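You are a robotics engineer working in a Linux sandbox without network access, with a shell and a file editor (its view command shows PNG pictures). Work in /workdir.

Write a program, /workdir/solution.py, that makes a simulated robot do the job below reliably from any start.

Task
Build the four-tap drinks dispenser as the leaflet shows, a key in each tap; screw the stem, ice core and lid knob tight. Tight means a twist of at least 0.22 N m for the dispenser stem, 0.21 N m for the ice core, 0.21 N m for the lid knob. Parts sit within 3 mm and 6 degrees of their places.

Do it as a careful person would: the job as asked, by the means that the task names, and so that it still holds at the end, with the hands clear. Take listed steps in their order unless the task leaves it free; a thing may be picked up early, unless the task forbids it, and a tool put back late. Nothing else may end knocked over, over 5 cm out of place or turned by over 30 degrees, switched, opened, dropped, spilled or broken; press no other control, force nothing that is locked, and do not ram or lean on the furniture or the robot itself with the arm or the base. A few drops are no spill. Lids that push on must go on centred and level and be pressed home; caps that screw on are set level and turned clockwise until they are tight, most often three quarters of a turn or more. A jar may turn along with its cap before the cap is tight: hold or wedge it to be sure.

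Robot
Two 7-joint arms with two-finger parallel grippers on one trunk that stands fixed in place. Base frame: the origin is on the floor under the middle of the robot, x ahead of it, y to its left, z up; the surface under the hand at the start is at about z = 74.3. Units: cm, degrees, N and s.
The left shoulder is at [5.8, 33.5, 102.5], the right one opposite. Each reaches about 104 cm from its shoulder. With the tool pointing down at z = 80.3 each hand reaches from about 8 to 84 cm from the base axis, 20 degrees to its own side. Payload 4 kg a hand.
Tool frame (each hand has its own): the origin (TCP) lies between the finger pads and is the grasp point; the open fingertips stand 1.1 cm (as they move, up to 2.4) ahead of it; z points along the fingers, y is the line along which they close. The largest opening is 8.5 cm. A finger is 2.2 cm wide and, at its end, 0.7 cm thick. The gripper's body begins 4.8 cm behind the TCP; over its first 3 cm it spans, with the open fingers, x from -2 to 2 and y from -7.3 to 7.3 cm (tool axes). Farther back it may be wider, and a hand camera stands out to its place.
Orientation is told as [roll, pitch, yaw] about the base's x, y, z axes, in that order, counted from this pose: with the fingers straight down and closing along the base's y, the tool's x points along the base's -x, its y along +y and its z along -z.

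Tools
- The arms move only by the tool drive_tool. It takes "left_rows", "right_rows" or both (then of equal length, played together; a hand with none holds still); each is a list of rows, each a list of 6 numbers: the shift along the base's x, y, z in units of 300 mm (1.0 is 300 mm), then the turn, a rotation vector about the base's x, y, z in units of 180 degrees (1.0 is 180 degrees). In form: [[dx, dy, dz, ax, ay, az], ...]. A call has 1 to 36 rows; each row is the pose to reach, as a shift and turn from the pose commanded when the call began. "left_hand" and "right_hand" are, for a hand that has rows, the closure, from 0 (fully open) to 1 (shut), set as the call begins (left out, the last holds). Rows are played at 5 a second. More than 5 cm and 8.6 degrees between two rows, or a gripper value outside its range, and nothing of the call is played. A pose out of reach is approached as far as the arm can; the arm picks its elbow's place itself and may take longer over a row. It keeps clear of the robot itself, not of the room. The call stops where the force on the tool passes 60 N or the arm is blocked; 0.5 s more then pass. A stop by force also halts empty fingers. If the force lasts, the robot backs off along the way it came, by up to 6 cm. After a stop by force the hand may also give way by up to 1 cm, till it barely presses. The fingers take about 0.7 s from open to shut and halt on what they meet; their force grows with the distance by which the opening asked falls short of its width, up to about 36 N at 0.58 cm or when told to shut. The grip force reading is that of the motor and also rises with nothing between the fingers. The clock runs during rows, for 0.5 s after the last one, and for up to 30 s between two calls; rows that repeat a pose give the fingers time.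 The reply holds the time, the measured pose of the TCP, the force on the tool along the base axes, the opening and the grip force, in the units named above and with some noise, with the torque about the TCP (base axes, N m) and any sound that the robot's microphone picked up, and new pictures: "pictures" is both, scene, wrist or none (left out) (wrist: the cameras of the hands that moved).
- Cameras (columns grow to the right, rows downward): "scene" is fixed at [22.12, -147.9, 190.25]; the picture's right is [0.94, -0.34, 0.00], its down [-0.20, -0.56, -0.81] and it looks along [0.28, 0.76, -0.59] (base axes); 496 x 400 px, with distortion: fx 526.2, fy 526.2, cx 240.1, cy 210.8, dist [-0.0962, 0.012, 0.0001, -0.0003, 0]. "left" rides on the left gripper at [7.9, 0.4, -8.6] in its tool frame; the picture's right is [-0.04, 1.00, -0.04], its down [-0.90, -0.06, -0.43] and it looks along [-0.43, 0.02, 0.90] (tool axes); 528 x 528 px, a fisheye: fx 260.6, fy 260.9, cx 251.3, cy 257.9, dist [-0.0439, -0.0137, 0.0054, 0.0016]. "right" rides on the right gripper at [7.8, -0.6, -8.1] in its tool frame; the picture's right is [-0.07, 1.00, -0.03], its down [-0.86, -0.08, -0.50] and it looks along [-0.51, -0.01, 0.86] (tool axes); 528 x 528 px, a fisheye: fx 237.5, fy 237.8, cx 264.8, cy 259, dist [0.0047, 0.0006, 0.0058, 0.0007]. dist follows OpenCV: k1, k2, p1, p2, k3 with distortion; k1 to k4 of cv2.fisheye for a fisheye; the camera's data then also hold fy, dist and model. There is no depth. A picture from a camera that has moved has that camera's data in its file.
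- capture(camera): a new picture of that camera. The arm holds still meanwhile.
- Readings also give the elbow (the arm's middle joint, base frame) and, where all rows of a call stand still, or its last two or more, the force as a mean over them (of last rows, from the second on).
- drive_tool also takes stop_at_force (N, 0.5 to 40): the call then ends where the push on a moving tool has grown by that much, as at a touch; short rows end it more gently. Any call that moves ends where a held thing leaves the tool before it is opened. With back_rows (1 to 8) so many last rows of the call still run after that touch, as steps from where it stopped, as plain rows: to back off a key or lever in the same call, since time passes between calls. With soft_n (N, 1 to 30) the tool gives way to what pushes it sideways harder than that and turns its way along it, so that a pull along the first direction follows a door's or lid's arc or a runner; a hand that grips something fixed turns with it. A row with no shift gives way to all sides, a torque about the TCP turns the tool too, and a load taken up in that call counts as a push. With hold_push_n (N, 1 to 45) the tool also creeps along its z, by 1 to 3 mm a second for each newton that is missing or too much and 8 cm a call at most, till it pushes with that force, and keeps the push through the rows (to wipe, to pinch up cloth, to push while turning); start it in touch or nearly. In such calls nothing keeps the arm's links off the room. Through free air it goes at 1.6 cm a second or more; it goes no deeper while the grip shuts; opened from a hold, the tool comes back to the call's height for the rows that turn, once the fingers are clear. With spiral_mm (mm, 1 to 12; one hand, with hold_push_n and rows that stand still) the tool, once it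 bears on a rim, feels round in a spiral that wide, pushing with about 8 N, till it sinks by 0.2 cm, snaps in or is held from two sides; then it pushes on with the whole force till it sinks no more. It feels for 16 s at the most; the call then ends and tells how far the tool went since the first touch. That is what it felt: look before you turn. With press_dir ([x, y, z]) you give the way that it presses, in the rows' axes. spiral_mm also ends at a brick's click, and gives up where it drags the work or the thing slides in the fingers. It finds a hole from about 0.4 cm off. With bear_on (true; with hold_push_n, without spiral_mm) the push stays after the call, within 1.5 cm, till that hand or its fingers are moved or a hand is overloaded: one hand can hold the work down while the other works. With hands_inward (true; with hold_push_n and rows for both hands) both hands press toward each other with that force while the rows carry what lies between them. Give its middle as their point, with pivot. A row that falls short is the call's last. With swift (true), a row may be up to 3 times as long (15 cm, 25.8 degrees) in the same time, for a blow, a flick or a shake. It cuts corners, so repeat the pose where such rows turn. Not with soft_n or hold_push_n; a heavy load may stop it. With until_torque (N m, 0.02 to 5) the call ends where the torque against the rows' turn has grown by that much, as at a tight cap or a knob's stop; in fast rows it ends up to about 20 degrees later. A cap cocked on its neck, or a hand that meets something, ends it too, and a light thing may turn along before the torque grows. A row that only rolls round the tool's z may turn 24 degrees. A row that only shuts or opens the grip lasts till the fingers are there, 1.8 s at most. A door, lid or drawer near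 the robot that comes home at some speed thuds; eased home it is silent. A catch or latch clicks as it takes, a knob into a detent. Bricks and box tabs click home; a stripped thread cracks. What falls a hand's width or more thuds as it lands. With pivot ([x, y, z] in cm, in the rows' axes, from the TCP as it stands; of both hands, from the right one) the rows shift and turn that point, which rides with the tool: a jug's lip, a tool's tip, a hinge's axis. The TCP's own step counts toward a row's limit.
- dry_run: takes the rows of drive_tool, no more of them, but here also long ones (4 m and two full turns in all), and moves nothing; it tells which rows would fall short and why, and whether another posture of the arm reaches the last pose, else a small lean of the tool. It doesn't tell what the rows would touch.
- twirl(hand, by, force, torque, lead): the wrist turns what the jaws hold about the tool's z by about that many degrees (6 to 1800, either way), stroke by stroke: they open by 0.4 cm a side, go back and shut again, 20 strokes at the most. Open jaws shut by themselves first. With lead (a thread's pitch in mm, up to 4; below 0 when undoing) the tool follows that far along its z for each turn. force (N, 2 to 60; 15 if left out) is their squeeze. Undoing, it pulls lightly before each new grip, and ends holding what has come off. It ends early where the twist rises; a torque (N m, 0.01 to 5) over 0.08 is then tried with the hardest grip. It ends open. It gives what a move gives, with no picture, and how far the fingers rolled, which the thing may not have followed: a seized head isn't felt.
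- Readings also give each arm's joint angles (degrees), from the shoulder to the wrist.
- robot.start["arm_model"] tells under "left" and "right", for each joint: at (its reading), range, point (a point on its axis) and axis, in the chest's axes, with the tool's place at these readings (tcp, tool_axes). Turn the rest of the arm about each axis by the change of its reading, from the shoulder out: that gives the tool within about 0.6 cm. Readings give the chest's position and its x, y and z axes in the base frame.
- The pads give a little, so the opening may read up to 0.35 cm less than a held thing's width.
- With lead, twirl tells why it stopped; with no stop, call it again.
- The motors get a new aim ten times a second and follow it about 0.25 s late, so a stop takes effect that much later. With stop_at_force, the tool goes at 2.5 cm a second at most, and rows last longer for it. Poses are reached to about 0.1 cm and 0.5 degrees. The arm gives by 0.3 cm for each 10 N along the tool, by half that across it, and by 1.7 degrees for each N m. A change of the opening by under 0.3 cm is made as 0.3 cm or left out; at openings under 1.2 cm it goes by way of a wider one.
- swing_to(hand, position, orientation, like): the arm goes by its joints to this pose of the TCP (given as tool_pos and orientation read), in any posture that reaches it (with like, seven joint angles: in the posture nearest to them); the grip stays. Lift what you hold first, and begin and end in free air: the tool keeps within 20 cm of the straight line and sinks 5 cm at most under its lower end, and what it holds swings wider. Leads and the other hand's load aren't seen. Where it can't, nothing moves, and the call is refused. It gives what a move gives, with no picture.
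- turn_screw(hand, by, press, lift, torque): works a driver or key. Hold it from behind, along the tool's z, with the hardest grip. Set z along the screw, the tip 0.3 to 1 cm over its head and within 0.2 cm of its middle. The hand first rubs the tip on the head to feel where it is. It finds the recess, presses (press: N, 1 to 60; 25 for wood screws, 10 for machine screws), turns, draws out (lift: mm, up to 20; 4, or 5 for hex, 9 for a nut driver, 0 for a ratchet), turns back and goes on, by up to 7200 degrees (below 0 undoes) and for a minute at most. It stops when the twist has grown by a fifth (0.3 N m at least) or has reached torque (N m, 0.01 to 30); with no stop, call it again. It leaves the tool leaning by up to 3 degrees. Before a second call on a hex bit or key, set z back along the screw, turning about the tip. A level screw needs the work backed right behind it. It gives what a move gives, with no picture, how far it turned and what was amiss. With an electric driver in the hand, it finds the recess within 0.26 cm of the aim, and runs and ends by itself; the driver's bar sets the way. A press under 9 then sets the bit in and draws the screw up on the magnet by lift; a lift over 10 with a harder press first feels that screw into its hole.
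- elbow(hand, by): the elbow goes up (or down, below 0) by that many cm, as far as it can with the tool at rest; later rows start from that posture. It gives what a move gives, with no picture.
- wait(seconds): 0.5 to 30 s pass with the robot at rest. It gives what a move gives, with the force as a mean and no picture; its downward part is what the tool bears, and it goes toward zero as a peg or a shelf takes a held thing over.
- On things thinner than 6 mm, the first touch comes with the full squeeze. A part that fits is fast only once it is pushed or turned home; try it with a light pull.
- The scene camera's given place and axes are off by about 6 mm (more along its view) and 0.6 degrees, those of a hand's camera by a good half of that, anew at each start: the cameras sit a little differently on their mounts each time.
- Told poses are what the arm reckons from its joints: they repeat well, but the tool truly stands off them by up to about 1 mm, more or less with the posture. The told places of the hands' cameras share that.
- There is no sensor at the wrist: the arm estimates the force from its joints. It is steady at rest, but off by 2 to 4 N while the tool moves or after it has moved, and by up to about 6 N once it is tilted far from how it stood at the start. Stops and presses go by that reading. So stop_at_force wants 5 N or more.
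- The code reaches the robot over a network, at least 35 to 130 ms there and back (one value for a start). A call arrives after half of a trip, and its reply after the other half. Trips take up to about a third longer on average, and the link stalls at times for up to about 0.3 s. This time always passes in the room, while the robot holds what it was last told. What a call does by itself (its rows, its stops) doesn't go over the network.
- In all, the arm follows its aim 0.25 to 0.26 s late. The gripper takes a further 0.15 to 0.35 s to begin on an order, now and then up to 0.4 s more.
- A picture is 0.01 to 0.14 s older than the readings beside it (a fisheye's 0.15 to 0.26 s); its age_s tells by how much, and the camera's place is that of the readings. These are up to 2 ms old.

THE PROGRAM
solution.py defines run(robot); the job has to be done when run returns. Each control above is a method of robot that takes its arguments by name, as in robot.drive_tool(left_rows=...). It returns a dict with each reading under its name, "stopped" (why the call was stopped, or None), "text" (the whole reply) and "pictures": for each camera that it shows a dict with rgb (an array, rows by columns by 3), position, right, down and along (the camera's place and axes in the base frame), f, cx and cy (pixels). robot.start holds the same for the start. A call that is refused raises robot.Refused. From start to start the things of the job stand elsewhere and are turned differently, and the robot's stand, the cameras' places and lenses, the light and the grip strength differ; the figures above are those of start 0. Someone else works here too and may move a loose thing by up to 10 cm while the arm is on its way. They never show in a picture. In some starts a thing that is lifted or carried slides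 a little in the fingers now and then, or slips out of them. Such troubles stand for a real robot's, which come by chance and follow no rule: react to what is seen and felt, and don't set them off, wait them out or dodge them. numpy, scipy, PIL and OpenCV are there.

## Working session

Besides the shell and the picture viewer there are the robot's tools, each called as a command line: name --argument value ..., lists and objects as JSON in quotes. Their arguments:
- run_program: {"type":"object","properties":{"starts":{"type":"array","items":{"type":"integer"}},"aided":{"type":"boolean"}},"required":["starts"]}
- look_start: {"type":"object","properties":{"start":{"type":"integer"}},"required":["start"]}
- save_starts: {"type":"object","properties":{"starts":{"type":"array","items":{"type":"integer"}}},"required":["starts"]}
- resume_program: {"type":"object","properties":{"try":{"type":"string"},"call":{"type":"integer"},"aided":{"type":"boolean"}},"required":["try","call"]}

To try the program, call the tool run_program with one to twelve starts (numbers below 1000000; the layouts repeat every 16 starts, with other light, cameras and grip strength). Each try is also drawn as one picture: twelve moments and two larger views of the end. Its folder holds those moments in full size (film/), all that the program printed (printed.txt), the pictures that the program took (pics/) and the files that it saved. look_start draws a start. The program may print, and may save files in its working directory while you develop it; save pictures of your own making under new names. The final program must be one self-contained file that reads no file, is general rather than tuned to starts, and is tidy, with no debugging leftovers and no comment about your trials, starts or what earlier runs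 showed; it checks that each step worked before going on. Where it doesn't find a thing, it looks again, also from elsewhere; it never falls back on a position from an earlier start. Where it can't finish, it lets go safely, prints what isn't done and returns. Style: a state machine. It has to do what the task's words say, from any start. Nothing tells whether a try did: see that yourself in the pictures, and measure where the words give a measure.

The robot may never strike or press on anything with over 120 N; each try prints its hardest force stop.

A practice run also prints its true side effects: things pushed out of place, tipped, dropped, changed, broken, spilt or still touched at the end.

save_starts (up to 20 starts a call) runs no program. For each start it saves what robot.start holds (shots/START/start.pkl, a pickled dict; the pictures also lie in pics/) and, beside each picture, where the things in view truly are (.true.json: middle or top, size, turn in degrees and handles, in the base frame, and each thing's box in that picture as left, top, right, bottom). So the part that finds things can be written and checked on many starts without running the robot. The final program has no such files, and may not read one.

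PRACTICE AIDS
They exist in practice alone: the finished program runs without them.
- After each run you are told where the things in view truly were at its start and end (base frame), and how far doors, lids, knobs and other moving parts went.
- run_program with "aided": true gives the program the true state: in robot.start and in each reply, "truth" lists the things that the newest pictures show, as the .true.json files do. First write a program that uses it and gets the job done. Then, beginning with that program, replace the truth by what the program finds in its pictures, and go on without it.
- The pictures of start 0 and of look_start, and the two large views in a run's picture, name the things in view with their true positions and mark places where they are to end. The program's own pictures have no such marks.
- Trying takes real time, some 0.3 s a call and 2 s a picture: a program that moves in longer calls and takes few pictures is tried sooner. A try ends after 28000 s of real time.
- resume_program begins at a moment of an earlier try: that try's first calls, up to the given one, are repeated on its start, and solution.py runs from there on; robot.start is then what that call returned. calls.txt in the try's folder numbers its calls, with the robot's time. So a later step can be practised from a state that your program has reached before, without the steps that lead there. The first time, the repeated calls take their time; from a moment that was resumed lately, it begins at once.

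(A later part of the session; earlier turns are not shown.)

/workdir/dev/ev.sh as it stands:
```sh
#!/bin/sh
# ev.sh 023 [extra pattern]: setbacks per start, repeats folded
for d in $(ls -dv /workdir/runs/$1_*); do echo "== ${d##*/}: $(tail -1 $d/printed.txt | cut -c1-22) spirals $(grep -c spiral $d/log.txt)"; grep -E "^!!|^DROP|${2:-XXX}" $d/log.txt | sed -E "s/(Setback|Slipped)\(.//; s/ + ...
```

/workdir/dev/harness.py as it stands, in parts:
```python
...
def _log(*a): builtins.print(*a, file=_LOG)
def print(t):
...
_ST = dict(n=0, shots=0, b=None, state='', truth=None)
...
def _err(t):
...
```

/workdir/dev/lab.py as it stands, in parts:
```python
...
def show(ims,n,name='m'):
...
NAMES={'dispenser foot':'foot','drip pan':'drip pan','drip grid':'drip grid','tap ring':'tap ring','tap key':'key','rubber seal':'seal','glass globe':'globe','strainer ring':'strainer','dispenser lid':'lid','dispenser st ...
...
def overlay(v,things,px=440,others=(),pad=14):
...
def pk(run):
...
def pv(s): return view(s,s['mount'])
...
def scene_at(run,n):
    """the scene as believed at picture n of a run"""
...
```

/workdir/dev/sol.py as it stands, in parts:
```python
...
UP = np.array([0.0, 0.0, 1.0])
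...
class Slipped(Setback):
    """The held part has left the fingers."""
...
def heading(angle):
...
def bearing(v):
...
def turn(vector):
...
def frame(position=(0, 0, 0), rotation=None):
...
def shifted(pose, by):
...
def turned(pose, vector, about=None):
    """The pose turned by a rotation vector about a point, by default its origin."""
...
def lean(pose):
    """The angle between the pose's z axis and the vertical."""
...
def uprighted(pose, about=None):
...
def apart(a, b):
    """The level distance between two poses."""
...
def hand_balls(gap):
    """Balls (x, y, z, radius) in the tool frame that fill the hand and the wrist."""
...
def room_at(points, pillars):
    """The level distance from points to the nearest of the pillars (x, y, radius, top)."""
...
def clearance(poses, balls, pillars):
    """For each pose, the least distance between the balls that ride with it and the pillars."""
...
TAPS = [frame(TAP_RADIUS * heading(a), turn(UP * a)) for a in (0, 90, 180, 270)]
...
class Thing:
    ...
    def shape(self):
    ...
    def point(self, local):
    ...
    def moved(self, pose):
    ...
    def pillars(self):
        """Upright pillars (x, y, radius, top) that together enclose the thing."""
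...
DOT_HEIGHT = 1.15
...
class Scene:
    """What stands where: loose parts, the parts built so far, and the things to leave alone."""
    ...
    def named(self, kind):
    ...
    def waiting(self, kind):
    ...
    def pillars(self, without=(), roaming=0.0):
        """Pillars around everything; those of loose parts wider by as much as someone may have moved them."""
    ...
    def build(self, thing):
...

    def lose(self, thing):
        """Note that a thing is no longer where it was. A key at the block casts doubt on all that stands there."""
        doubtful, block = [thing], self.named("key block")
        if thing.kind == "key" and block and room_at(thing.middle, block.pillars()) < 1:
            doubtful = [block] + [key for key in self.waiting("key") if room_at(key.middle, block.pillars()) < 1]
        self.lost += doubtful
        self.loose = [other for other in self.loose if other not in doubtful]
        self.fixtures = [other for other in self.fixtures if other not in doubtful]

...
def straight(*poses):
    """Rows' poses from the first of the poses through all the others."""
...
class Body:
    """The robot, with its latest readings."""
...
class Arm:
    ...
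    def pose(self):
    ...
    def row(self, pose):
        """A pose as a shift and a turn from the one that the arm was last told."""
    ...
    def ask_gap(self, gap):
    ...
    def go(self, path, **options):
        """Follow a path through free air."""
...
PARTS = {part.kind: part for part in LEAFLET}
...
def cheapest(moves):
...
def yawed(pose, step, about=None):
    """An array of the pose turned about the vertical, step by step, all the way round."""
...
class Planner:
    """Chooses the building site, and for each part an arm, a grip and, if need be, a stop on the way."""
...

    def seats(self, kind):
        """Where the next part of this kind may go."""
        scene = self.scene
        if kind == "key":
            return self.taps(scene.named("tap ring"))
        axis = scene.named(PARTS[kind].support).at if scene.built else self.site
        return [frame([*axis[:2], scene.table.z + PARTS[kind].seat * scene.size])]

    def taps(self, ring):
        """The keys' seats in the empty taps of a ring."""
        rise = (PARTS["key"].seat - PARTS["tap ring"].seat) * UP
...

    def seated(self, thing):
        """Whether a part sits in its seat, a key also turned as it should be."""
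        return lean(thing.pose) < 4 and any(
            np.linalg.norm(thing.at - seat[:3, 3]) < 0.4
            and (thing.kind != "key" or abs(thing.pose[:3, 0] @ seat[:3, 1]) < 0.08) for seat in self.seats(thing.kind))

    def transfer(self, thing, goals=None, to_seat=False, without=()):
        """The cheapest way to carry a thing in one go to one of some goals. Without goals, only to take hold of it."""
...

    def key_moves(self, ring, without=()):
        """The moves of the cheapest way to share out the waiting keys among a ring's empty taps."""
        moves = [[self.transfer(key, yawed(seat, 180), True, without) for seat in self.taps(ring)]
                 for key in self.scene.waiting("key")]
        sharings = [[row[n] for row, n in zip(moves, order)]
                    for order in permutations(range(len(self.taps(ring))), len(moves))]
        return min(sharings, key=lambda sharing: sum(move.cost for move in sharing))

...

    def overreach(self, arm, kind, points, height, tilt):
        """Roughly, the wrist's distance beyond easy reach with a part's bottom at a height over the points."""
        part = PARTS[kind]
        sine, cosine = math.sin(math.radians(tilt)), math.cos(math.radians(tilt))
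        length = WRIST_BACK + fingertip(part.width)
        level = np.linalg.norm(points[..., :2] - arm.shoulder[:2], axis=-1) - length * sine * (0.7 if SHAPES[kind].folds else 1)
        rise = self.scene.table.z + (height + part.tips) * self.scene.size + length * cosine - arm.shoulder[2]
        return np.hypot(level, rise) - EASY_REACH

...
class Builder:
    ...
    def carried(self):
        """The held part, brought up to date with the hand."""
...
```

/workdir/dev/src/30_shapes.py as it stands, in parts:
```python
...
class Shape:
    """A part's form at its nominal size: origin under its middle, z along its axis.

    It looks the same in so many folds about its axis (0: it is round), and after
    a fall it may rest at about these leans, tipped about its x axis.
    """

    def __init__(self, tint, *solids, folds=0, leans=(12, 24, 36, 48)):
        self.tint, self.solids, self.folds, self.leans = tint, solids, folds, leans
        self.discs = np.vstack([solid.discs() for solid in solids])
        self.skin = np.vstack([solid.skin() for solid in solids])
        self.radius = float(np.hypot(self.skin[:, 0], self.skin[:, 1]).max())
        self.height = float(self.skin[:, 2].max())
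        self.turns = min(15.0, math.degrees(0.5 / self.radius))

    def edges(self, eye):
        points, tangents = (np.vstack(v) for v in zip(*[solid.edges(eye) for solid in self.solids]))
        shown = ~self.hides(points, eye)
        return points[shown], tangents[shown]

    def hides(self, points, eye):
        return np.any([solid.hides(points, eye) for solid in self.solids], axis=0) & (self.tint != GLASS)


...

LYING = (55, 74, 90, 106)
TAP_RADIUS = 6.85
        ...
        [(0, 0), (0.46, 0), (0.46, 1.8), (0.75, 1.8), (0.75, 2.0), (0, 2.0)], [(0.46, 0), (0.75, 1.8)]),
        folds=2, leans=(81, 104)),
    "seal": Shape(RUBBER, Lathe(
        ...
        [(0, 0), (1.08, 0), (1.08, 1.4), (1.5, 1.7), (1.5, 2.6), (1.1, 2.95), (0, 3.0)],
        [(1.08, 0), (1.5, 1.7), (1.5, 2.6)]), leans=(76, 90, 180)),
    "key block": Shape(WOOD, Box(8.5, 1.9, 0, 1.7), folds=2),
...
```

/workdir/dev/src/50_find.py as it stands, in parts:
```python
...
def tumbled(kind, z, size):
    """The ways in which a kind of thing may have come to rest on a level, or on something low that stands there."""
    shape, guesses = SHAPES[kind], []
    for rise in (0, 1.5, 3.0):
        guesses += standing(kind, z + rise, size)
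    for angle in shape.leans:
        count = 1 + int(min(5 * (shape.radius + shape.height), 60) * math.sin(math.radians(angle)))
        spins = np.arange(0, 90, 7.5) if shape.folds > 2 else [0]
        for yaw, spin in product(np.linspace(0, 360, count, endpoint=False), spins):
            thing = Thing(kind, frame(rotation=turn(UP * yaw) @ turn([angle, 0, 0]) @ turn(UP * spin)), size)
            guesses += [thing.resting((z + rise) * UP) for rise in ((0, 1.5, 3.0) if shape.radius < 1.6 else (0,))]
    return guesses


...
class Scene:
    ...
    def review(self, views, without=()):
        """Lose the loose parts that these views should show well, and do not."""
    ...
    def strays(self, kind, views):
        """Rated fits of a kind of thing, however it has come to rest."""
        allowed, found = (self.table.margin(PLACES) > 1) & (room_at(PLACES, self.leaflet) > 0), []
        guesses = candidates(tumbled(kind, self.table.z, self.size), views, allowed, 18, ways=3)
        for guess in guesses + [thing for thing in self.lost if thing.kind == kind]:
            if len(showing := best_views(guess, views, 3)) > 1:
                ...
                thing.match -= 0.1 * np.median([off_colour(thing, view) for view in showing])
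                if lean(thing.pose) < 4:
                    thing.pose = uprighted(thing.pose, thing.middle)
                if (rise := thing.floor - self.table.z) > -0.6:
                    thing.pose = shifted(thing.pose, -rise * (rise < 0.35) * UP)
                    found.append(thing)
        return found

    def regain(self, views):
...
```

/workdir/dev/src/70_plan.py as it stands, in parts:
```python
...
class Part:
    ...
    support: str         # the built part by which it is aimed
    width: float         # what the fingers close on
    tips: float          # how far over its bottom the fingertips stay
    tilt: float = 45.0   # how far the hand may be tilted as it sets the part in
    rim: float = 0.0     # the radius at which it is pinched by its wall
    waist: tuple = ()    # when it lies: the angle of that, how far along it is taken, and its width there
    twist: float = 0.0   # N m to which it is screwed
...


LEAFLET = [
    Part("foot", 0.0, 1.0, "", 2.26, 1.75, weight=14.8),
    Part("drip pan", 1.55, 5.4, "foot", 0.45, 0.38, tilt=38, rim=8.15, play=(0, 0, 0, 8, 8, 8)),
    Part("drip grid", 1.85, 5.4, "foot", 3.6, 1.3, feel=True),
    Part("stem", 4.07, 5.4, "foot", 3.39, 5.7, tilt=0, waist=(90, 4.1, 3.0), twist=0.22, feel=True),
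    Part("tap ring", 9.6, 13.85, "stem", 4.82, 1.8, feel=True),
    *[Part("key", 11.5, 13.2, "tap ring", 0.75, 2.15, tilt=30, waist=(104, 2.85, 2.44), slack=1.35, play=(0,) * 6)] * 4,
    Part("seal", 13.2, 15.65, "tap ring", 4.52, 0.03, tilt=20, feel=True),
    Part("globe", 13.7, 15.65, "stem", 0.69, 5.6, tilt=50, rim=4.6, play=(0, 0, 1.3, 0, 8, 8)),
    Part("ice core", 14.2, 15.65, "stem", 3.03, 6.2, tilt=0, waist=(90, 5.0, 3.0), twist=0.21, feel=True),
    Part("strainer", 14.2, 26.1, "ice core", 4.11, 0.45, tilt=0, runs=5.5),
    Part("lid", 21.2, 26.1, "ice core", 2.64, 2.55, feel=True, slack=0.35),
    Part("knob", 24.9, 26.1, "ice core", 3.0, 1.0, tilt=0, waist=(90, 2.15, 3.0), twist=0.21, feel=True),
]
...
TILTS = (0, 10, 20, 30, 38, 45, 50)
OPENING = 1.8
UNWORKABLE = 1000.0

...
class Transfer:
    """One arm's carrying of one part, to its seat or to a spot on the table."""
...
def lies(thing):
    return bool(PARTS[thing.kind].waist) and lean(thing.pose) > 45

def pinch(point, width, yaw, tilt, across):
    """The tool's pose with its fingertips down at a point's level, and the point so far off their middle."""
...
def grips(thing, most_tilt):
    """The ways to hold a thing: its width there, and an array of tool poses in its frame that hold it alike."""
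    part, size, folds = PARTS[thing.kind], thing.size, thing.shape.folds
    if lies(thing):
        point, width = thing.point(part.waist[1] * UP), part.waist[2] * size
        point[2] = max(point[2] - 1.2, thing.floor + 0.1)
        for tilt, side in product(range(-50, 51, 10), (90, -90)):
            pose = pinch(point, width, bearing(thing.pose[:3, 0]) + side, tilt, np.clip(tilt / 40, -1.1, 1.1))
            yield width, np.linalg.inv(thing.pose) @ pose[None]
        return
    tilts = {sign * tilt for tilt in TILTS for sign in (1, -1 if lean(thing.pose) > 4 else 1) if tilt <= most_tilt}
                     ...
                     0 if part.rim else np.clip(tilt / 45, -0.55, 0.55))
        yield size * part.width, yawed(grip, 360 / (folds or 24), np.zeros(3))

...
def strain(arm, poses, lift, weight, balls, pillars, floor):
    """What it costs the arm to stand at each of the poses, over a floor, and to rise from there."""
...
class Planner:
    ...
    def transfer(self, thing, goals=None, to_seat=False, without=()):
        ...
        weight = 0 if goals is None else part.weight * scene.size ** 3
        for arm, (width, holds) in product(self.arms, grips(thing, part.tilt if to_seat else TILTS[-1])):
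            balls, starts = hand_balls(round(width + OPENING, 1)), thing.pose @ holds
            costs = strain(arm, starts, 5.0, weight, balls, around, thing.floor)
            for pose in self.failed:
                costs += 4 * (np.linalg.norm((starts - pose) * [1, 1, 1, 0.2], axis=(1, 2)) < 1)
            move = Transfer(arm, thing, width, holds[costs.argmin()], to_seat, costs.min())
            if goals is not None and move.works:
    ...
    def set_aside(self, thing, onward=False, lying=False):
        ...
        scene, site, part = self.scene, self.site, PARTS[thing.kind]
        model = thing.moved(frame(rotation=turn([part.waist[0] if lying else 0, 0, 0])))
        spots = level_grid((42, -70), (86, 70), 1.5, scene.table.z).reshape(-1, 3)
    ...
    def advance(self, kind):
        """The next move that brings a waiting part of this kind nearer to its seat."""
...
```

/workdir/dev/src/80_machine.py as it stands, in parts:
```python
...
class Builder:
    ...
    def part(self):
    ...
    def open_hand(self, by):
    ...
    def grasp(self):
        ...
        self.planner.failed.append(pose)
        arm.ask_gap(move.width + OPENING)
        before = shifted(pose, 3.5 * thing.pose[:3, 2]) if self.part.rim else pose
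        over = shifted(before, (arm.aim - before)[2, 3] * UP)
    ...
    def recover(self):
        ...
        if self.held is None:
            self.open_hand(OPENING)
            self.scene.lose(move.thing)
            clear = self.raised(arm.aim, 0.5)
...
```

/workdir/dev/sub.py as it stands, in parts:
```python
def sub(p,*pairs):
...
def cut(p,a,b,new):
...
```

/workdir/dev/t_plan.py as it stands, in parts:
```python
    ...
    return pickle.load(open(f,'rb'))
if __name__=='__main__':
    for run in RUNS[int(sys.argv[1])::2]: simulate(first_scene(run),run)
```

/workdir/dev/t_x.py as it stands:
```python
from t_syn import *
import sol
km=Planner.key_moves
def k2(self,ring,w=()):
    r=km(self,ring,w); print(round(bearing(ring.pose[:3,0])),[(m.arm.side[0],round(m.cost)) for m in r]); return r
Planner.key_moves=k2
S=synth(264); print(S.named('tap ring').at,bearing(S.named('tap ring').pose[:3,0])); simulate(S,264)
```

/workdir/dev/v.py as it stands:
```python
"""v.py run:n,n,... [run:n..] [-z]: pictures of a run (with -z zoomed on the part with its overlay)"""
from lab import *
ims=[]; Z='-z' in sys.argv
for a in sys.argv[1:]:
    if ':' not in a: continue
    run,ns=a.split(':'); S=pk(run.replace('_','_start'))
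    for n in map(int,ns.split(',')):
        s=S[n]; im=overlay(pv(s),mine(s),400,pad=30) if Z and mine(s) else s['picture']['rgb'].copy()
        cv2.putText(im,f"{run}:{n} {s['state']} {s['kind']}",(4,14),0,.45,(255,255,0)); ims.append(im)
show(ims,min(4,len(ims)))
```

```bash
cd /workdir/dev; python - <<'EOF'
from sub import *
cut('70_plan.py','    def seats(self, kind):','    def seated(','''    def seats(self, kind):
        """Where the next part of this kind may go."""
        scene, support = self.scene, self.scene.named(PARTS[kind].support)
        z = scene.table.z + PARTS[kind].seat * scene.size
        if kind != "key":
            return [frame([*(support.at if support else self.site)[:2], z])]
        seats = [frame([*support.point(tap[:3, 3])[:2], z], (support.pose @ tap)[:3, :3] @ turn(UP * 90)) for tap in TAPS]
        return [seat for seat in seats if all(apart(seat, thing.pose) > 2 for thing in scene.built)]

''')
cut('70_plan.py','    def key_moves(','    def overreach(','''    def key_moves(self):
        """The moves of the cheapest way to share out the waiting keys among the empty taps."""
        seats = self.seats("key")
        moves = [[self.transfer(key, yawed(seat, 180), True) for seat in seats] for key in self.scene.waiting("key")]
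        sharings = [[row[n] for row, n in zip(moves, order)] for order in permutations(range(len(seats)), len(moves))]
        return min(sharings, key=lambda sharing: sum(move.cost for move in sharing))

    def to_seat(self, thing):
        """The cheapest way to a part's seat; for the tap ring, with what the keys will cost then."""
        seat = self.seats(thing.kind)[0]
        if thing.kind != "tap ring":
            return self.transfer(thing, yawed(seat, 15), True)
        moves = [self.transfer(thing, yawed(turned(seat, UP * yaw), 90), True) for yaw in range(0, 90, 15)]
        for move in moves:
            if move.works:
                later = Planner(self.scene.with_built(thing, move.goal), self.arms)
                move.cost += sum(min(key.cost, 60) for key in later.key_moves()) / 4
        return cheapest(moves)

''')
sub('50_find.py',('''    def lose(self''','''    def with_built(self, thing, pose):
        """The scene as it would be with a loose part built in at a pose."""
        scene = copy(self)
        scene.loose, scene.built = [other for other in self.loose if other is not thing], self.built + [thing.moved(pose)]
        return scene

    def lose(self'''))
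EOF
cat >> harness.py <<'EOF'
_regain = Scene.regain
def regain(self, views):
    before = list(self.things); _regain(self, views)
    for t in self.things:
        if t not in before: _log(f" FOUND v{[v.number for v in views]} {t.kind} m{t.match:.2f} lean {lean(t.pose):.0f} rise {t.floor - self.table.z:.1f} {_err(t)}")
Scene.regain = regain
_play = Body.play
def play(self, paths, pictures='none', **o):
    b = _ST['b']
    if 'rng' not in _ST:
        _ST['rng'] = np.random.default_rng(int(np.asarray(self.robot.start['pictures']['scene']['rgb']).sum())); _ST['drops'] = list(_ST['rng'].permutation(_DROPS))[:_NDROPS]
    if _ST['state'] == 'aim' and b.move.thing.kind in _ST['drops'] and lean(b.origin) < 4 and len(paths[b.arm]) > 6:
        rng, arm, path = _ST['rng'], b.arm, paths[b.arm]; _ST['drops'].remove(b.move.thing.kind)
        k = int(rng.integers(2, min(9, len(path) - 2)))
        tip = turned(path[k], heading(rng.uniform(0, 360)) * rng.choice([0, 8, 20]))
        _play(self, {arm: path[:k + 1] + straight(path[k], tip)})
        arm.ask_gap(b.move.width + 1.5)
        try: _play(self, {arm: [shifted(tip, (path[k + 1] - path[k])[:3, 3] * s) for s in (0.5, 1, 1.5)] + [shifted(tip, (path[k + 1] - path[k])[:3, 3] * 1.5)] * 3})
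        except Slipped: pass
        _log(f'DROP {b.move.thing.kind} row {k} from {b.carried().at}')
        raise Slipped('dropped')
    return _play(self, paths, pictures, **o)
Body.play = play
EOF
cat > build.sh <<'EOF'
#!/bin/sh
# build.sh: dev/sol.py only; build.sh dev ['stem,key' [n]]: solution.py with harness (drops n of these kinds); build.sh final: clean solution.py
cd /workdir && cat dev/src/*.py > dev/sol.py
[ "$1" = dev ] && cat dev/sol.py dev/harness.py > solution.py && echo "_DROPS, _NDROPS = '$2'.split(','), ${3:-99}" >> solution.py
[ "$1" = final ] && cp dev/sol.py solution.py
python -m py_compile dev/sol.py; rm -rf dev/__pycache__
EOF
./build.sh dev 'stem,key,seal,ice core,knob'; python t_x.py 2>&1 | tail -1 >/dev/null; python t_syn.py 264 265
```

```text
Traceback (most recent call last):
  File "/workdir/dev/t_syn.py", line 18, in <module>
    n=[simulate(synth(s),s,True) for s in range(int(sys.argv[1]),int(sys.argv[2]),2)]; print(sum(n),len(n))
       ~~~~~~~~^^^^^^^^^^^^^^^^^
  File "/workdir/dev/t_plan.py", line 7, in simulate
    m=P.advance(part.kind); site=P.site
  File "/workdir/dev/sol.py", line 1564, in advance
    return self.next_key()
           ~~~~~~~~~~~~~^^
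  File "/workdir/dev/sol.py", line 1548, in next_key
    moves = self.key_moves(self.scene.named("tap ring"))
TypeError: Planner.key_moves() takes 1 positional argument but 2 were given
```

run_program --starts '[6,8,15,2]' --aided true

```text
start 6: the program crashed; ended at 405 s after 128 calls; force stops 0; side effects: none; picture: runs/025_start6/film.png
truly, at the start (base frame, cm): dispenser foot middle [66.3, -27.9, 76.8], turned -64.0 degrees; drip pan middle [84.1, -6.8, 74.9], turned -109.0 degrees; drip grid middle [69.3, -48.7, 75.2], turned -86.0 degrees; tap ring middle [71.7, 9.2, 75.9], turned -48.0 degrees; tap key middle [54.0, -34.9, 76.3], turned -80.0 degrees; tap key middle [53.1, -39.0, 76.3], turned -136.0 degrees; tap key middle [52.1, -43.1, 76.3], turned -77.0 degrees; tap key middle [51.2, -47.3, 76.3], turned -49.0 degrees; rubber seal middle [69.6, -15.0, 75.5], turned -106.0 degrees; glass globe middle [90.9, 9.0, 78.1], turned -75.0 degrees; strainer ring middle [56.6, -59.4, 74.9], turned -81.0 degrees; dispenser lid middle [69.3, -64.1, 75.9], turned -85.0 degrees; dispenser stem middle [65.7, -4.3, 79.8], turned -109.0 degrees; ice core middle [57.8, -49.1, 80.0], turned -106.0 degrees; lid knob middle [59.4, -44.6, 75.6], turned -134.0 degrees; key block middle [52.6, -41.1, 75.0], turned -103.0 degrees
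truly, at the end (base frame, cm): dispenser foot middle [66.3, -27.8, 76.8], turned -65.0 degrees; drip pan middle [66.3, -27.7, 76.4], turned -110.0 degrees; drip grid middle [66.4, -27.8, 77.0], turned -61.0 degrees; tap ring middle [66.3, -27.8, 85.3], turned -75.0 degrees; tap key middle [54.0, -34.9, 76.3], turned -80.0 degrees; tap key middle [53.1, -39.0, 76.3], turned -136.0 degrees; tap key middle [52.1, -43.1, 76.3], turned -77.0 degrees; tap key middle [51.2, -47.3, 76.3], turned -49.0 degrees; rubber seal middle [69.6, -15.0, 75.5], turned -106.0 degrees; glass globe middle [90.9, 9.0, 78.1], turned -75.0 degrees; strainer ring middle [56.6, -59.4, 74.9], turned -81.0 degrees; dispenser lid middle [69.3, -64.1, 75.9], turned -85.0 degrees; dispenser stem middle [66.3, -27.8, 83.8], turned 107.0 degrees; ice core middle [57.8, -49.1, 80.0], turned -106.0 degrees; lid knob middle [59.4, -44.6, 75.6], turned -134.0 degrees; seal rest middle [69.3, -14.9, 74.7], turned -94.0 degrees
Traceback (most recent call last):
  File "solution.py", line 1986, in run
    Builder(robot).run()
    ~~~~~~~~~~~~~~~~~~^^
  File "solution.py", line 1634, in run
    state = getattr(self, state.name.lower())()
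  File "solution.py", line 2043, in g
    try: r = f(self)
             ~^^^^^^
  File "solution.py", line 1798, in plan
    move = self.planner.advance(step.kind)
  File "solution.py", line 1564, in advance
    return self.next_key()
           ~~~~~~~~~~~~~^^
  File "solution.py", line 1548, in next_key
    moves = self.key_moves(self.scene.named("tap ring"))
TypeError: Planner.key_moves() takes 1 positional argument but 2 were given

start 8: the program ran to its end; ended at 355 s after 96 calls; force stops 0; side effects: none; picture: runs/025_start8/film.png
truly, at the start (base frame, cm): dispenser foot middle [67.3, 0.7, 76.0], turned -98.0 degrees; drip pan middle [89.7, 20.7, 74.0], turned -83.0 degrees; drip grid middle [85.1, -16.3, 74.4], turned -54.0 degrees; tap ring middle [87.5, -34.6, 75.1], turned -16.0 degrees; tap key middle [60.5, -10.9, 75.5], turned -159.0 degrees; tap key middle [61.2, -15.2, 75.5], turned -59.0 degrees; tap key middle [61.9, -19.6, 75.5], turned 23.0 degrees; tap key middle [62.6, -23.9, 75.5], turned -173.0 degrees; rubber seal middle [54.9, 14.7, 74.6], turned 91.0 degrees; glass globe middle [75.0, 43.8, 77.4], turned -77.0 degrees; strainer ring middle [73.6, -38.6, 74.0], turned -77.0 degrees; dispenser lid middle [58.1, 33.9, 75.1], turned -52.0 degrees; dispenser stem middle [59.5, 22.3, 79.2], turned -86.0 degrees; ice core middle [69.2, -23.6, 79.3], turned -96.0 degrees; lid knob middle [67.6, -11.3, 74.8], turned -75.0 degrees; key block middle [61.6, -17.4, 74.1], turned -81.0 degrees
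truly, at the end (base frame, cm): dispenser foot middle [57.0, 2.1, 76.0], turned -103.0 degrees; drip pan middle [56.9, 2.1, 75.6], turned -131.0 degrees; drip grid middle [57.0, 2.2, 76.3], turned -16.0 degrees; tap ring middle [87.5, -34.6, 75.1], turned -16.0 degrees; tap key middle [60.5, -10.9, 75.5], turned -159.0 degrees; tap key middle [61.2, -15.2, 75.5], turned -59.0 degrees; tap key middle [61.9, -19.6, 75.5], turned 23.0 degrees; tap key middle [62.6, -23.9, 75.5], turned -173.0 degrees; rubber seal middle [54.9, 14.7, 74.6], turned 91.0 degrees; glass globe middle [75.0, 43.8, 77.4], turned -77.0 degrees; strainer ring middle [73.6, -38.6, 74.0], turned -77.0 degrees; dispenser lid middle [58.1, 33.9, 75.1], turned -52.0 degrees; dispenser stem middle [63.9, 11.7, 75.0], turned -115.0 degrees; ice core middle [69.2, -23.6, 79.3], turned -96.0 degrees; lid knob middle [67.6, -11.3, 74.8], turned -75.0 degrees
Not done: stem, tap ring, key, key, key,

start 15: the program crashed; ended at 388 s after 137 calls; force stops 0; side effects: none; picture: runs/025_start15/film.png
truly, at the start (base frame, cm): dispenser foot middle [64.4, -30.3, 76.7], turned -118.0 degrees; drip pan middle [75.1, -7.9, 74.8], turned -101.0 degrees; drip grid middle [67.4, -50.3, 75.2], turned -111.0 degrees; tap ring middle [66.3, 7.5, 75.8], turned -68.0 degrees; tap key middle [46.7, -39.5, 76.2], turned 32.0 degrees; tap key middle [45.9, -43.6, 76.2], turned -111.0 degrees; tap key middle [45.2, -47.7, 76.2], turned 3.0 degrees; tap key middle [44.5, -51.8, 76.2], turned -22.0 degrees; rubber seal middle [56.6, -14.7, 75.4], turned 68.0 degrees; glass globe middle [85.3, 9.9, 78.0], turned -73.0 degrees; strainer ring middle [49.8, -62.5, 74.8], turned -134.0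 degrees; dispenser lid middle [64.2, -67.3, 75.9], turned -115.0 degrees; dispenser stem middle [56.6, -5.1, 79.7], turned -117.0 degrees; ice core middle [51.4, -53.3, 79.9], turned -110.0 degrees; lid knob middle [59.1, -41.0, 75.6], turned -83.0 degrees; seal rest middle [56.9, -14.7, 74.6], turned -120.0 degrees
truly, at the end (base frame, cm): dispenser foot middle [65.2, -28.9, 76.7], turned -124.0 degrees; drip pan middle [65.2, -28.9, 76.3], turned -122.0 degrees; drip grid middle [65.2, -29.0, 77.0], turned -96.0 degrees; tap ring middle [65.2, -28.9, 85.2], turned -105.0 degrees; tap key middle [46.7, -39.5, 76.2], turned 32.0 degrees; tap key middle [45.9, -43.6, 76.2], turned -111.0 degrees; tap key middle [45.2, -47.7, 76.2], turned 3.0 degrees; tap key middle [44.5, -51.8, 76.2], turned -22.0 degrees; rubber seal middle [56.6, -14.7, 75.4], turned 68.0 degrees; glass globe middle [85.3, 9.9, 78.0], turned -73.0 degrees; strainer ring middle [49.8, -62.5, 74.8], turned -134.0 degrees; dispenser lid middle [64.2, -67.3, 75.9], turned -115.0 degrees; dispenser stem middle [65.2, -28.9, 83.6], turned -100.0 degrees; ice core middle [51.4, -53.3, 79.9], turned -110.0 degrees; lid knob middle [59.1, -41.0, 75.6], turned -83.0 degrees; seal rest middle [56.9, -14.7, 74.6], turned -120.0 degrees
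Traceback (most recent call last):
  File "solution.py", line 1986, in run
    Builder(robot).run()
    ~~~~~~~~~~~~~~~~~~^^
  File "solution.py", line 1634, in run
    state = getattr(self, state.name.lower())()
  File "solution.py", line 2043, in g
    try: r = f(self)
             ~^^^^^^
  File "solution.py", line 1798, in plan
    move = self.planner.advance(step.kind)
  File "solution.py", line 1564, in advance
    return self.next_key()
           ~~~~~~~~~~~~~^^
  File "solution.py", line 1548, in next_key
    moves = self.key_moves(self.scene.named("tap ring"))
TypeError: Planner.key_moves() takes 1 positional argument but 2 were given

start 2: the program ran to its end; ended at 276 s after 80 calls; force stops 0; side effects: none; picture: runs/025_start2/film.png
truly, at the start (base frame, cm): dispenser foot middle [70.6, -26.4, 76.7], turned -80.0 degrees; drip pan middle [83.8, -6.2, 74.8], turned -98.0 degrees; drip grid middle [70.2, -45.9, 75.1], turned -101.0 degrees; tap ring middle [72.3, 6.8, 75.8], turned -49.0 degrees; tap key middle [53.8, -40.1, 76.2], turned 64.0 degrees; tap key middle [53.0, -44.2, 76.2], turned 19.0 degrees; tap key middle [52.2, -48.3, 76.2], turned -17.0 degrees; tap key middle [51.4, -52.4, 76.2], turned -10.0 degrees; rubber seal middle [54.9, -15.7, 75.3], turned 103.0 degrees; glass globe middle [86.3, 10.3, 78.0], turned -87.0 degrees; strainer ring middle [57.9, -65.6, 74.8], turned -94.0 degrees; dispenser lid middle [72.0, -67.2, 75.8], turned -126.0 degrees; dispenser stem middle [68.1, -11.0, 79.7], turned -121.0 degrees; ice core middle [57.1, -48.7, 79.9], turned -76.0 degrees; lid knob middle [50.8, -32.0, 75.5], turned -114.0 degrees; seal rest middle [55.0, -15.9, 74.5], turned -84.0 degrees
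truly, at the end (base frame, cm): dispenser foot middle [65.0, -26.9, 76.7], turned -64.0 degrees; drip pan middle [65.0, -27.0, 76.3], turned -69.0 degrees; drip grid middle [65.0, -26.9, 77.1], turned -86.0 degrees; tap ring middle [72.3, 6.8, 75.8], turned -49.0 degrees; tap key middle [53.8, -40.1, 76.2], turned 64.0 degrees; tap key middle [53.0, -44.2, 76.2], turned 19.0 degrees; tap key middle [52.2, -48.3, 76.2], turned -17.0 degrees; tap key middle [51.4, -52.4, 76.2], turned -10.0 degrees; rubber seal middle [54.9, -15.7, 75.3], turned 103.0 degrees; glass globe middle [86.3, 10.3, 78.0], turned -87.0 degrees; strainer ring middle [57.9, -65.6, 74.8], turned -94.0 degrees; dispenser lid middle [72.0, -67.2, 75.8], turned -126.0 degrees; dispenser stem middle [64.0, -32.9, 77.9], turned -129.0 degrees; ice core middle [57.1, -48.7, 79.9], turned -76.0 degrees; lid knob middle [50.8, -32.0, 75.5], turned -114.0 degrees; key block middle [52.6, -46.2, 74.9], turned -101.0 degrees
Not done: stem, tap ring, key, key, key,
```

```bash
cd /workdir/dev; sed -i 's/self.key_moves(self.scene.named("tap ring"))/self.key_moves()/' src/70_plan.py; ./build.sh; python t_syn.py 264 265; ./ev.sh 025 'FOUND|spot|FIND' 110 | awk '/^==/{n=0} n++<13'
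```

```text
1 1
== 025_start2: Not done: stem, tap ri spirals 0
DROP stem row 7 from [ 57.32 -27.8 80.69]
!! aim stem: dropped')
 FOUND v[35, 36, 37] stem m0.43 lean 105 rise 0.5 err[ 0.29 -0.25 -1.32] tilt 91
 FIND -> PLAN cpu 5
!! plan stem: no hand can get at it')
 FOUND v[38, 39, 40] stem m0.38 lean 92 rise 1.0 err[-0.07 -0.09 -1.12] tilt 91
 FIND -> PLAN cpu 5
!! plan stem: no hand can get at it')
 FOUND v[41, 42, 43] stem m0.47 lean 95 rise 1.7 err[-0.15 0.11 -0.41] tilt 91
 FIND -> PLAN cpu 5
!! plan stem: no hand can get at it')
 FOUND v[44, 45, 46] stem m0.49 lean 96 rise 1.6 err[-0.16 0.14 -0.45] tilt 91
== 025_start6: TypeError: Planner.key spirals 3
DROP stem row 3 from [65.04 -8.9 79.92]
!! aim stem: dropped')
 FOUND v[31, 32, 33] stem m0.58 lean 88 rise 0.0 err[-0.14 -0.13 0.03] tilt 88
 FIND -> PLAN cpu 5
PLAN stem left [65.33 -6.69 75.64] -> spot [58.65 2.44 75.74] tilt 108 cost 4.8
PLAN stem right [58.66 2.4 75.74] -> spot [61.5 -2.5 74.09] tilt 50 cost 1.9
!! lower tap ring: it caught on the way down')
!! plan key: TypeError('Planner.key_moves() takes 1 positional argument but 2 were given')
== 025_start8: Not done: stem, tap ri spirals 1
!! aim drip pan: it slipped out of the fingers')
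 FOUND v[22, 23, 24] drip pan m0.74 lean 0 rise 0.0 err[-0.08 -0.02 -0.04] tilt 0
 FIND -> PLAN cpu 5
!! lower drip pan: it caught on the way down')
DROP stem row 4 from [56.79 11.76 80.04]
!! aim stem: dropped')
 FOUND v[40, 41, 42] stem m0.57 lean 90 rise 0.0 err[-0.07 0.01 -0.08] tilt 88
 FIND -> PLAN cpu 6
!! plan stem: no hand can get at it')
 FOUND v[43, 44, 45] stem m0.54 lean 89 rise 0.0 err[-0.1 0.07 -0.09] tilt 88
 FIND -> PLAN cpu 6
!! plan stem: no hand can get at it')
== 025_start15: TypeError: Planner.key spirals 0
!! lower foot: it slipped out of the fingers')
 FOUND v[18, 19, 20] foot m0.72 lean 0 rise 0.0 err[-0.05 -0.09 -0.02] tilt 0
 FIND -> PLAN cpu 5
!! lift drip pan: it slipped out of the fingers')
 FOUND v[25, 26, 27] drip pan m0.78 lean 0 rise 0.0 err[ 0.04 -0.13 -0.02] tilt 0
 FIND -> PLAN cpu 5
DROP stem row 3 from [58.15 -9.92 79.94]
!! aim stem: dropped')
 FOUND v[43, 44, 45] stem m0.54 lean 90 rise 0.0 err[-0.05 -0.03 -0.02] tilt 88
 FIND -> PLAN cpu 6
PLAN stem right [59.28 -7.97 75.63] -> spot [60.52 -3.02 75.69] tilt 90 cost 1.3
PLAN stem right [60.53 -3.13 75.69] -> spot [64.5 -7. 74.06] tilt 60 cost 5.0
```

```bash
cd /workdir/dev; python v.py 025_2:35,36 025_8:40,41
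```

```text
(no output)
```

View /workdir/pics/m.png

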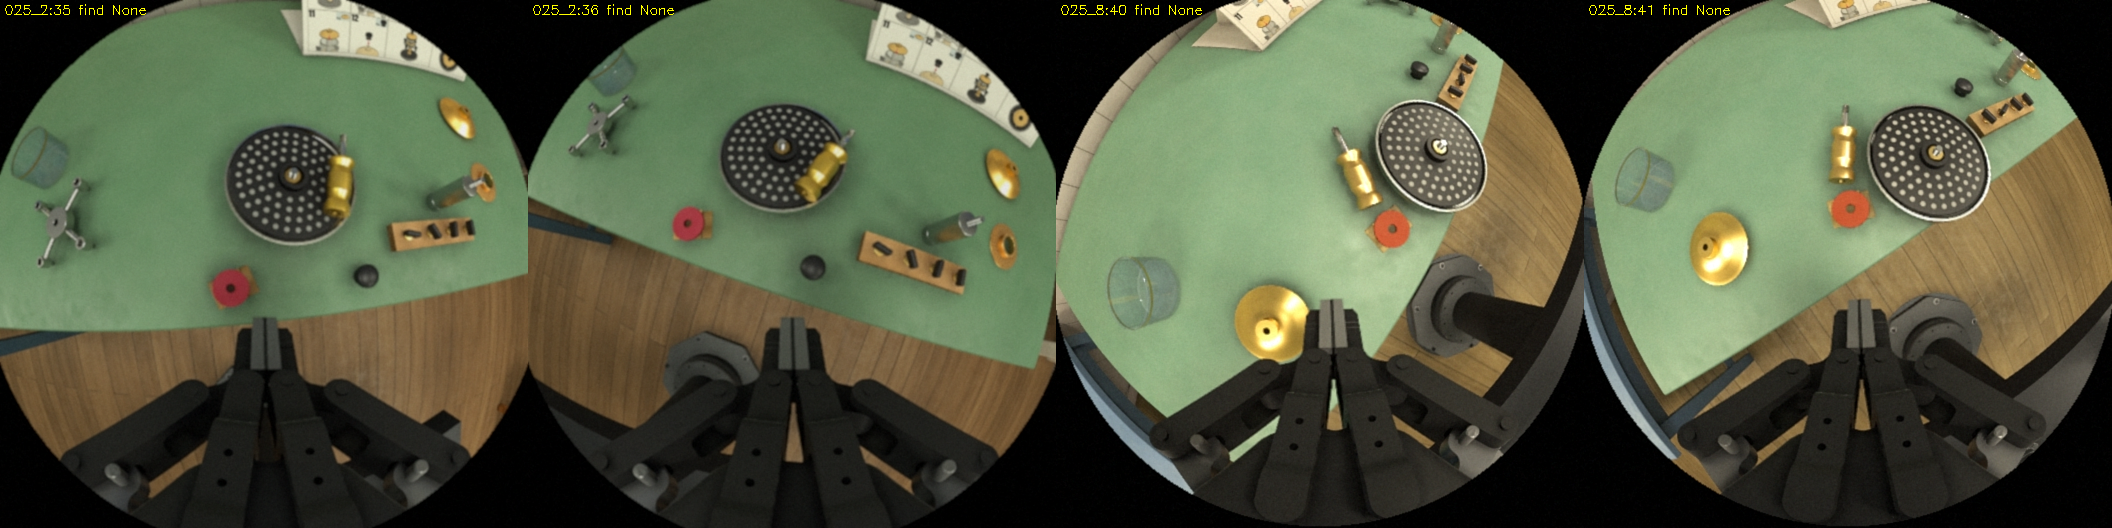

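```bash
cd /workdir/runs; for f in $(ls -v 0{1,2}*/log.txt); do awk -v f=${f%/*} '/^PLAN/{n++; k=$2 $3} /^DROP/{d=1} /left the tool/{t=$2; pend=k" move"n" "t} /Slipped\(.it/{print f, pend, $2} /SLID/{s=s" "n} END{if(s) print f,"slid at moves" s}' $f; done | cut -c1-90 | tail -42; grep -l "lose\|FIND" 02[23]*/log.txt | wc -l
```

```text
019_start2 stemright move4 t193.5 recover
019_start3 footright move1 t65.3 lift
019_start3 stemright move5 t478.4 aim
019_start3 slid at moves 2 3 3 5
019_start4 slid at moves 1
019_start9 slid at moves 2 3 5
021_start0 footright move1 t66.7 aim
021_start0 slid at moves 3 6 7 7
021_start1 slid at moves 2 2 6
021_start2 slid at moves 3 7 8 8 8 9 9 10 10 11 11 12 12 14 16 17
021_start3 slid at moves 1 2 6 6 6 6 6 6
021_start4 slid at moves 1
021_start5 slid at moves 1
022_start0 drippan move2 t92.1 lift
022_start0 slid at moves 2 3 3 3 7 13 13 14
022_start1 slid at moves 2 3 4 5 11 12
022_start2 slid at moves 2 10 10 11 12
022_start3 lidright move14 t635.6 aim
022_start3 slid at moves 2 5 11 12
022_start4 slid at moves 1 2 2 2 2 2 2 2 2 3 3 3 12 13 13 16
022_start5 strainerright move14 t666.0 aim
022_start5 slid at moves 1 3 3 12 12 12 13
023_start6 slid at moves 2 2 3 11
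023_start7 slid at moves 2 4 5 5 12 13 13 14
023_start8 slid at moves 1 2 2
023_start9 strainerright move14 t643.1 aim
023_start9 lidright move16 t691.5 grasp
023_start9 slid at moves 1 2 3 12 12 12 13
023_start10 slid at moves 2 12 12 12 13
023_start11 slid at moves 1 2 3 13 13 14 16
023_start12 slid at moves 3 5 5 12 12 13 13
023_start13 slid at moves 3 5 11 12 12 13
023_start14 slid at moves 1 2 2 3 10 11 11 11 12 14
023_start15 stemright move4 t228.5 find
023_start15 slid at moves 1 2 2 2 3 4
025_start2 slid at moves 1 2
025_start6 slid at moves 2 2 5 6 8 8
025_start8 drippan move2 t97.0 aim
025_start8 slid at moves 2 3 3 3 3 5
025_start15 footright move1 t71.1 lower
025_start15 drippan move3 t102.7 lift
025_start15 slid at moves 1 3 4 4 4 5 7 8 8 9
7
```

```bash
cd /workdir/dev; python - <<'EOF'
from sub import *
sub('70_plan.py',("OPENING = 1.8\n","OPENING, NARROW_OPENING = 1.8, 0.8\n"),
("    width: float\n    grip: np.ndarray  ","    width: float\n    opening: float            # how much wider than the part the fingers come down\n    grip: np.ndarray  "),
('''        for arm, (width, holds) in product(self.arms, grips(thing, part.tilt if to_seat else TILTS[-1])):
            balls, starts = hand_balls(round(width + OPENING, 1)), thing.pose @ holds
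            costs = strain(arm, starts, 5.0, weight, balls, around, thing.floor)
''','''        ways = grips(thing, part.tilt if to_seat else TILTS[-1])
        for arm, opening, (width, holds) in product(self.arms, (OPENING, NARROW_OPENING), ways):
            balls, starts = hand_balls(round(width + opening, 1)), thing.pose @ holds
            costs = strain(arm, starts, 5.0, weight, balls, around, thing.floor) + 5 * (OPENING - opening)
'''),("Transfer(arm, thing, width, holds","Transfer(arm, thing, width, opening, holds"),
('''        point, width = thing.point(part.waist[1] * UP), part.waist[2] * size
        point[2] = max(point[2] - 1.2, thing.floor + 0.1)
        for tilt, side in product(range(-50, 51, 10), (90, -90)):
            pose = pinch(point, width, bearing(thing.pose[:3, 0]) + side, tilt, np.clip(tilt / 40, -1.1, 1.1))
            yield width, np.linalg.inv(thing.pose) @ pose[None]
''','''        for (along, width), tilt, side in product(part.waists, range(-50, 51, 10), (90, -90)):
            point = thing.point(along * UP)
            point[2] = max(point[2] - 1.2, thing.floor + 0.1)
            pose = pinch(point, size * width, bearing(thing.pose[:3, 0]) + side, tilt, np.clip(tilt / 40, -1.1, 1.1))
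            yield size * width, np.linalg.inv(thing.pose) @ pose[None], 3 * abs(along - part.waists[0][0])
'''),
("yield size * part.width, yawed(grip, 360 / (folds or 24), np.zeros(3))","yield size * part.width, yawed(grip, 360 / (folds or 24), np.zeros(3)), 0"),
("its width there, and an array of tool poses in its frame that hold it alike.","its width there, an array of like tool poses in its frame, and a cost."),
("(width, holds) in product","(width, holds, extra) in product"),("+ 5 * (OPENING - opening)","+ extra + 5 * (OPENING - opening)"),
("    waist: tuple = ()    # when it lies: the angle of that, how far along it is taken, and its width there","    waists: tuple = ()   # when it lies: how far along it may be taken and its width there, the best first"),
("waist=(90, 4.1, 3.0)","waists=((4.1, 3.0), (1.5, 3.15), (6.5, 3.35))"),("waist=(90, 5.0, 3.0)","waists=((5.0, 3.0), (2.0, 3.0), (8.0, 3.0))"),
("waist=(90, 2.15, 3.0)","waists=((2.15, 3.0),)"),("waist=(104, 2.85, 2.44)","waists=((2.85, 2.44),)"),
("bool(PARTS[thing.kind].waist)","bool(PARTS[thing.kind].waists)"),
("turn([part.waist[0] if lying else 0, 0, 0])","turn([thing.shape.leans[0] if lying else 0, 0, 0])"))
sub('30_shapes.py',("LYING = (55, 74, 90, 106)","LYING = (90, 55, 74, 106)"),("leans=(81, 104)","leans=(104, 81)"),("leans=(76, 90, 180)","leans=(90, 76, 180)"),
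("it may rest at about these leans, tipped about its x axis.","it may rest at about these leans, tipped about its x axis, the likeliest first."))
sub('80_machine.py',("        arm.ask_gap(move.width + OPENING)\n        before","        arm.ask_gap(move.width + move.opening)\n        before"),
("            self.open_hand(OPENING)\n","            self.open_hand(move.opening)\n"))
sub('50_find.py',("shape.radius < 1.6","shape.radius < 2.5"),
('''                if lean(thing.pose) < 4:
                    thing.pose = uprighted(thing.pose, thing.middle)
                if (rise := thing.floor - self.table.z) > -0.6:
                    thing.pose = shifted(thing.pose, -rise * (rise < 0.35) * UP)
                    found.append(thing)
        return found
''','''                found += [thing] * self.bed(thing)
        return found

    def bed(self, thing):
        """Put a fit that is nearly upright, or nearly on something, exactly so. Returns whether it can be there."""
        if lean(thing.pose) < 4:
            thing.pose = uprighted(thing.pose, thing.middle)
        if thing.floor < self.table.z - 0.6:
            return False
        beds = [self.table.z] + [other.point(DOT_HEIGHT * UP)[2] for other in self.things
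                                 if other.kind == "drip grid" and apart(other.pose, frame(thing.middle)) < other.radius]
        for z in beds:
            if -0.9 < thing.floor - z < 0.35:
                thing.pose = shifted(thing.pose, (z - thing.floor) * UP)
        return True
'''))
EOF
./build.sh dev 'foot,drip pan,drip grid,tap ring,seal,strainer,lid'
cat > t_stray.py <<'EOF'
"""t_stray.py run:n [kind]: strays in the three pictures from n on, and the planner's next move"""
from lab import *
def terr(t,tr):
    c=[x for x in tr if NAMES.get(x['name'])==t.kind]
    if not c: return 'absent'
    x=min(c,key=lambda x:np.linalg.norm(x['centre']-t.middle)); return f"err{t.middle-x['centre']} tilt {x['tilt']}"
if __name__=='__main__':
  ims=[]
  for a in sys.argv[1:]:
    run,n=a.split(':'); run=run.replace('_','_start'); n=int(n); P=pk(run); S=scene_at(run,n); V=[pv(s) for s in P[n:n+3]]; tr=sum((s['truth'] for s in P[n:n+3]),[])
    S.review(V); S.lost=[]
    for kind in sorted(S.missing-{'key block'}):
        F=sorted(S.strays(kind,V),key=lambda t:-t.match); seen=[]
        for t in F:
            if all(np.linalg.norm(t.middle-o.middle)>.5 or abs(lean(t.pose)-lean(o.pose))>6 for o in seen) and len(seen)<3: seen.append(t); print(a,kind,f'm{t.match:.2f} lean {lean(t.pose):.0f} rise {t.floor-S.table.z:.1f}',terr(t,tr))
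        c=[x for x in tr if NAMES.get(x['name'])==kind]
        if F: ims.append(overlay(V[1],F[:1],330,pad=40))
    S.regain(V); kind=LEAFLET[len(S.built)].kind
    if S.waiting(kind):
        m=Planner(S,Body(FakeRobot).arms).advance(kind); print('  ->',m and (m.thing.kind,m.arm.side,m.opening,round(m.cost,1),round(lean(m.goal))))
  show(ims,min(len(ims),5))
EOF
python t_stray.py 025_2:35 025_8:40; python t_plan.py 0
```

```text
025_2:35 stem m0.52 lean 93 rise 2.0 err[-0.1  -0.07 -0.09] tilt 91
025_2:35 stem m0.51 lean 91 rise 2.9 err[-0.08 -0.18  0.76] tilt 91
025_2:35 stem m0.33 lean 88 rise 2.9 err[-3.74  1.93  0.82] tilt 91
  -> None
025_8:40 stem m0.57 lean 90 rise 0.0 err[-0.07  0.01 -0.08] tilt 88
025_8:40 stem m0.39 lean 89 rise 0.0 err[-4.03  2.07 -0.09] tilt 88
025_8:40 stem m0.10 lean 90 rise 0.0 err[-5.98 -0.27 -0.08] tilt 88
  -> None
022_start0 [ 57. -62.] 2 ring:R45/8 >lobe:L30/2
022_start2 [ 65. -27.] 2 key:R20/5
022_start4 [ 54. -62.] 3 foot:R45/5 >lobe:L38/2
023_start6 [ 66. -28.] 2 
023_start8 [57.  2.] 2 
023_start10 [ 64. -17.] 2 
023_start12 [ 58. -53.] 3 >iner:R/1 >lobe:L38/2
023_start14 [ 64. -15.] 2 
```

```bash
cd /workdir/dev; cat > t_x.py <<'EOF'
from t_stray import *
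P=pk('025_start2')
for t in P[36]['truth']:
    if t['name'] in('dispenser stem','drip grid','drip pan','dispenser foot'): print({k:t[k] for k in('name','centre','size','tilt','foot_top_z')})
P=pk('025_start8'); S=scene_at('025_start8',40); V=[pv(s) for s in P[40:43]]; S.regain(V); t=S.named('stem'); arms=Body(FakeRobot).arms
print(t.at,t.top,[ (o.kind,round(room_at(t.point(4.1*UP),o.pillars()).item(),1)) for o in S.things if o is not t and apart(o.pose,t.pose)<16])
for w,h,e in list(grips(t,50))[6::8]: p=t.pose@h; print(round(e),[strain(a,p,5,3,hand_balls(round(w+.8,1)),S.pillars([t]),t.floor).round() for a in arms],clearance(p,hand_balls(round(w+.8,1)),S.pillars([t])))
EOF
python t_x.py
```

```text
{'name': 'dispenser foot', 'centre': [65.0, -26.9, 76.7], 'size': [12.7, 12.7, 5.3], 'tilt': 0, 'foot_top_z': [74.0, 79.3]}
{'name': 'drip pan', 'centre': [65.0, -27.0, 76.3], 'size': [16.4, 16.4, 1.5], 'tilt': 0, 'foot_top_z': [75.5, 77.0]}
{'name': 'drip grid', 'centre': [65.0, -26.9, 77.1], 'size': [15.0, 15.0, 2.2], 'tilt': 7, 'foot_top_z': [74.7, 79.5]}
{'name': 'dispenser stem', 'centre': [64.0, -32.9, 77.9], 'size': [3.4, 3.4, 11.3], 'tilt': 91, 'foot_top_z': [76.0, 79.7]}
[58.46 14.3  74.9 ] [69.21  9.13 74.93] [('foot', 4.9), ('drip pan', 3.0), ('drip grid', 3.7), ('seal', 5.5), ('seal rest', 3.7)]
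0 [array([1011.]), array([2022.])] [-0.32]
0 [array([1010.]), array([1009.])] [-0.32]
8 [array([3059.]), array([3058.])] [-0.43]
8 [array([1007.]), array([2010.])] [-0.21]
8 [array([2008.]), array([1006.])] [-0.02]
7 [array([2057.]), array([3061.])] [-0.01]
7 [array([1006.]), array([2009.])] [-0.07]
7 [array([1010.]), array([1008.])] [-0.27]
```

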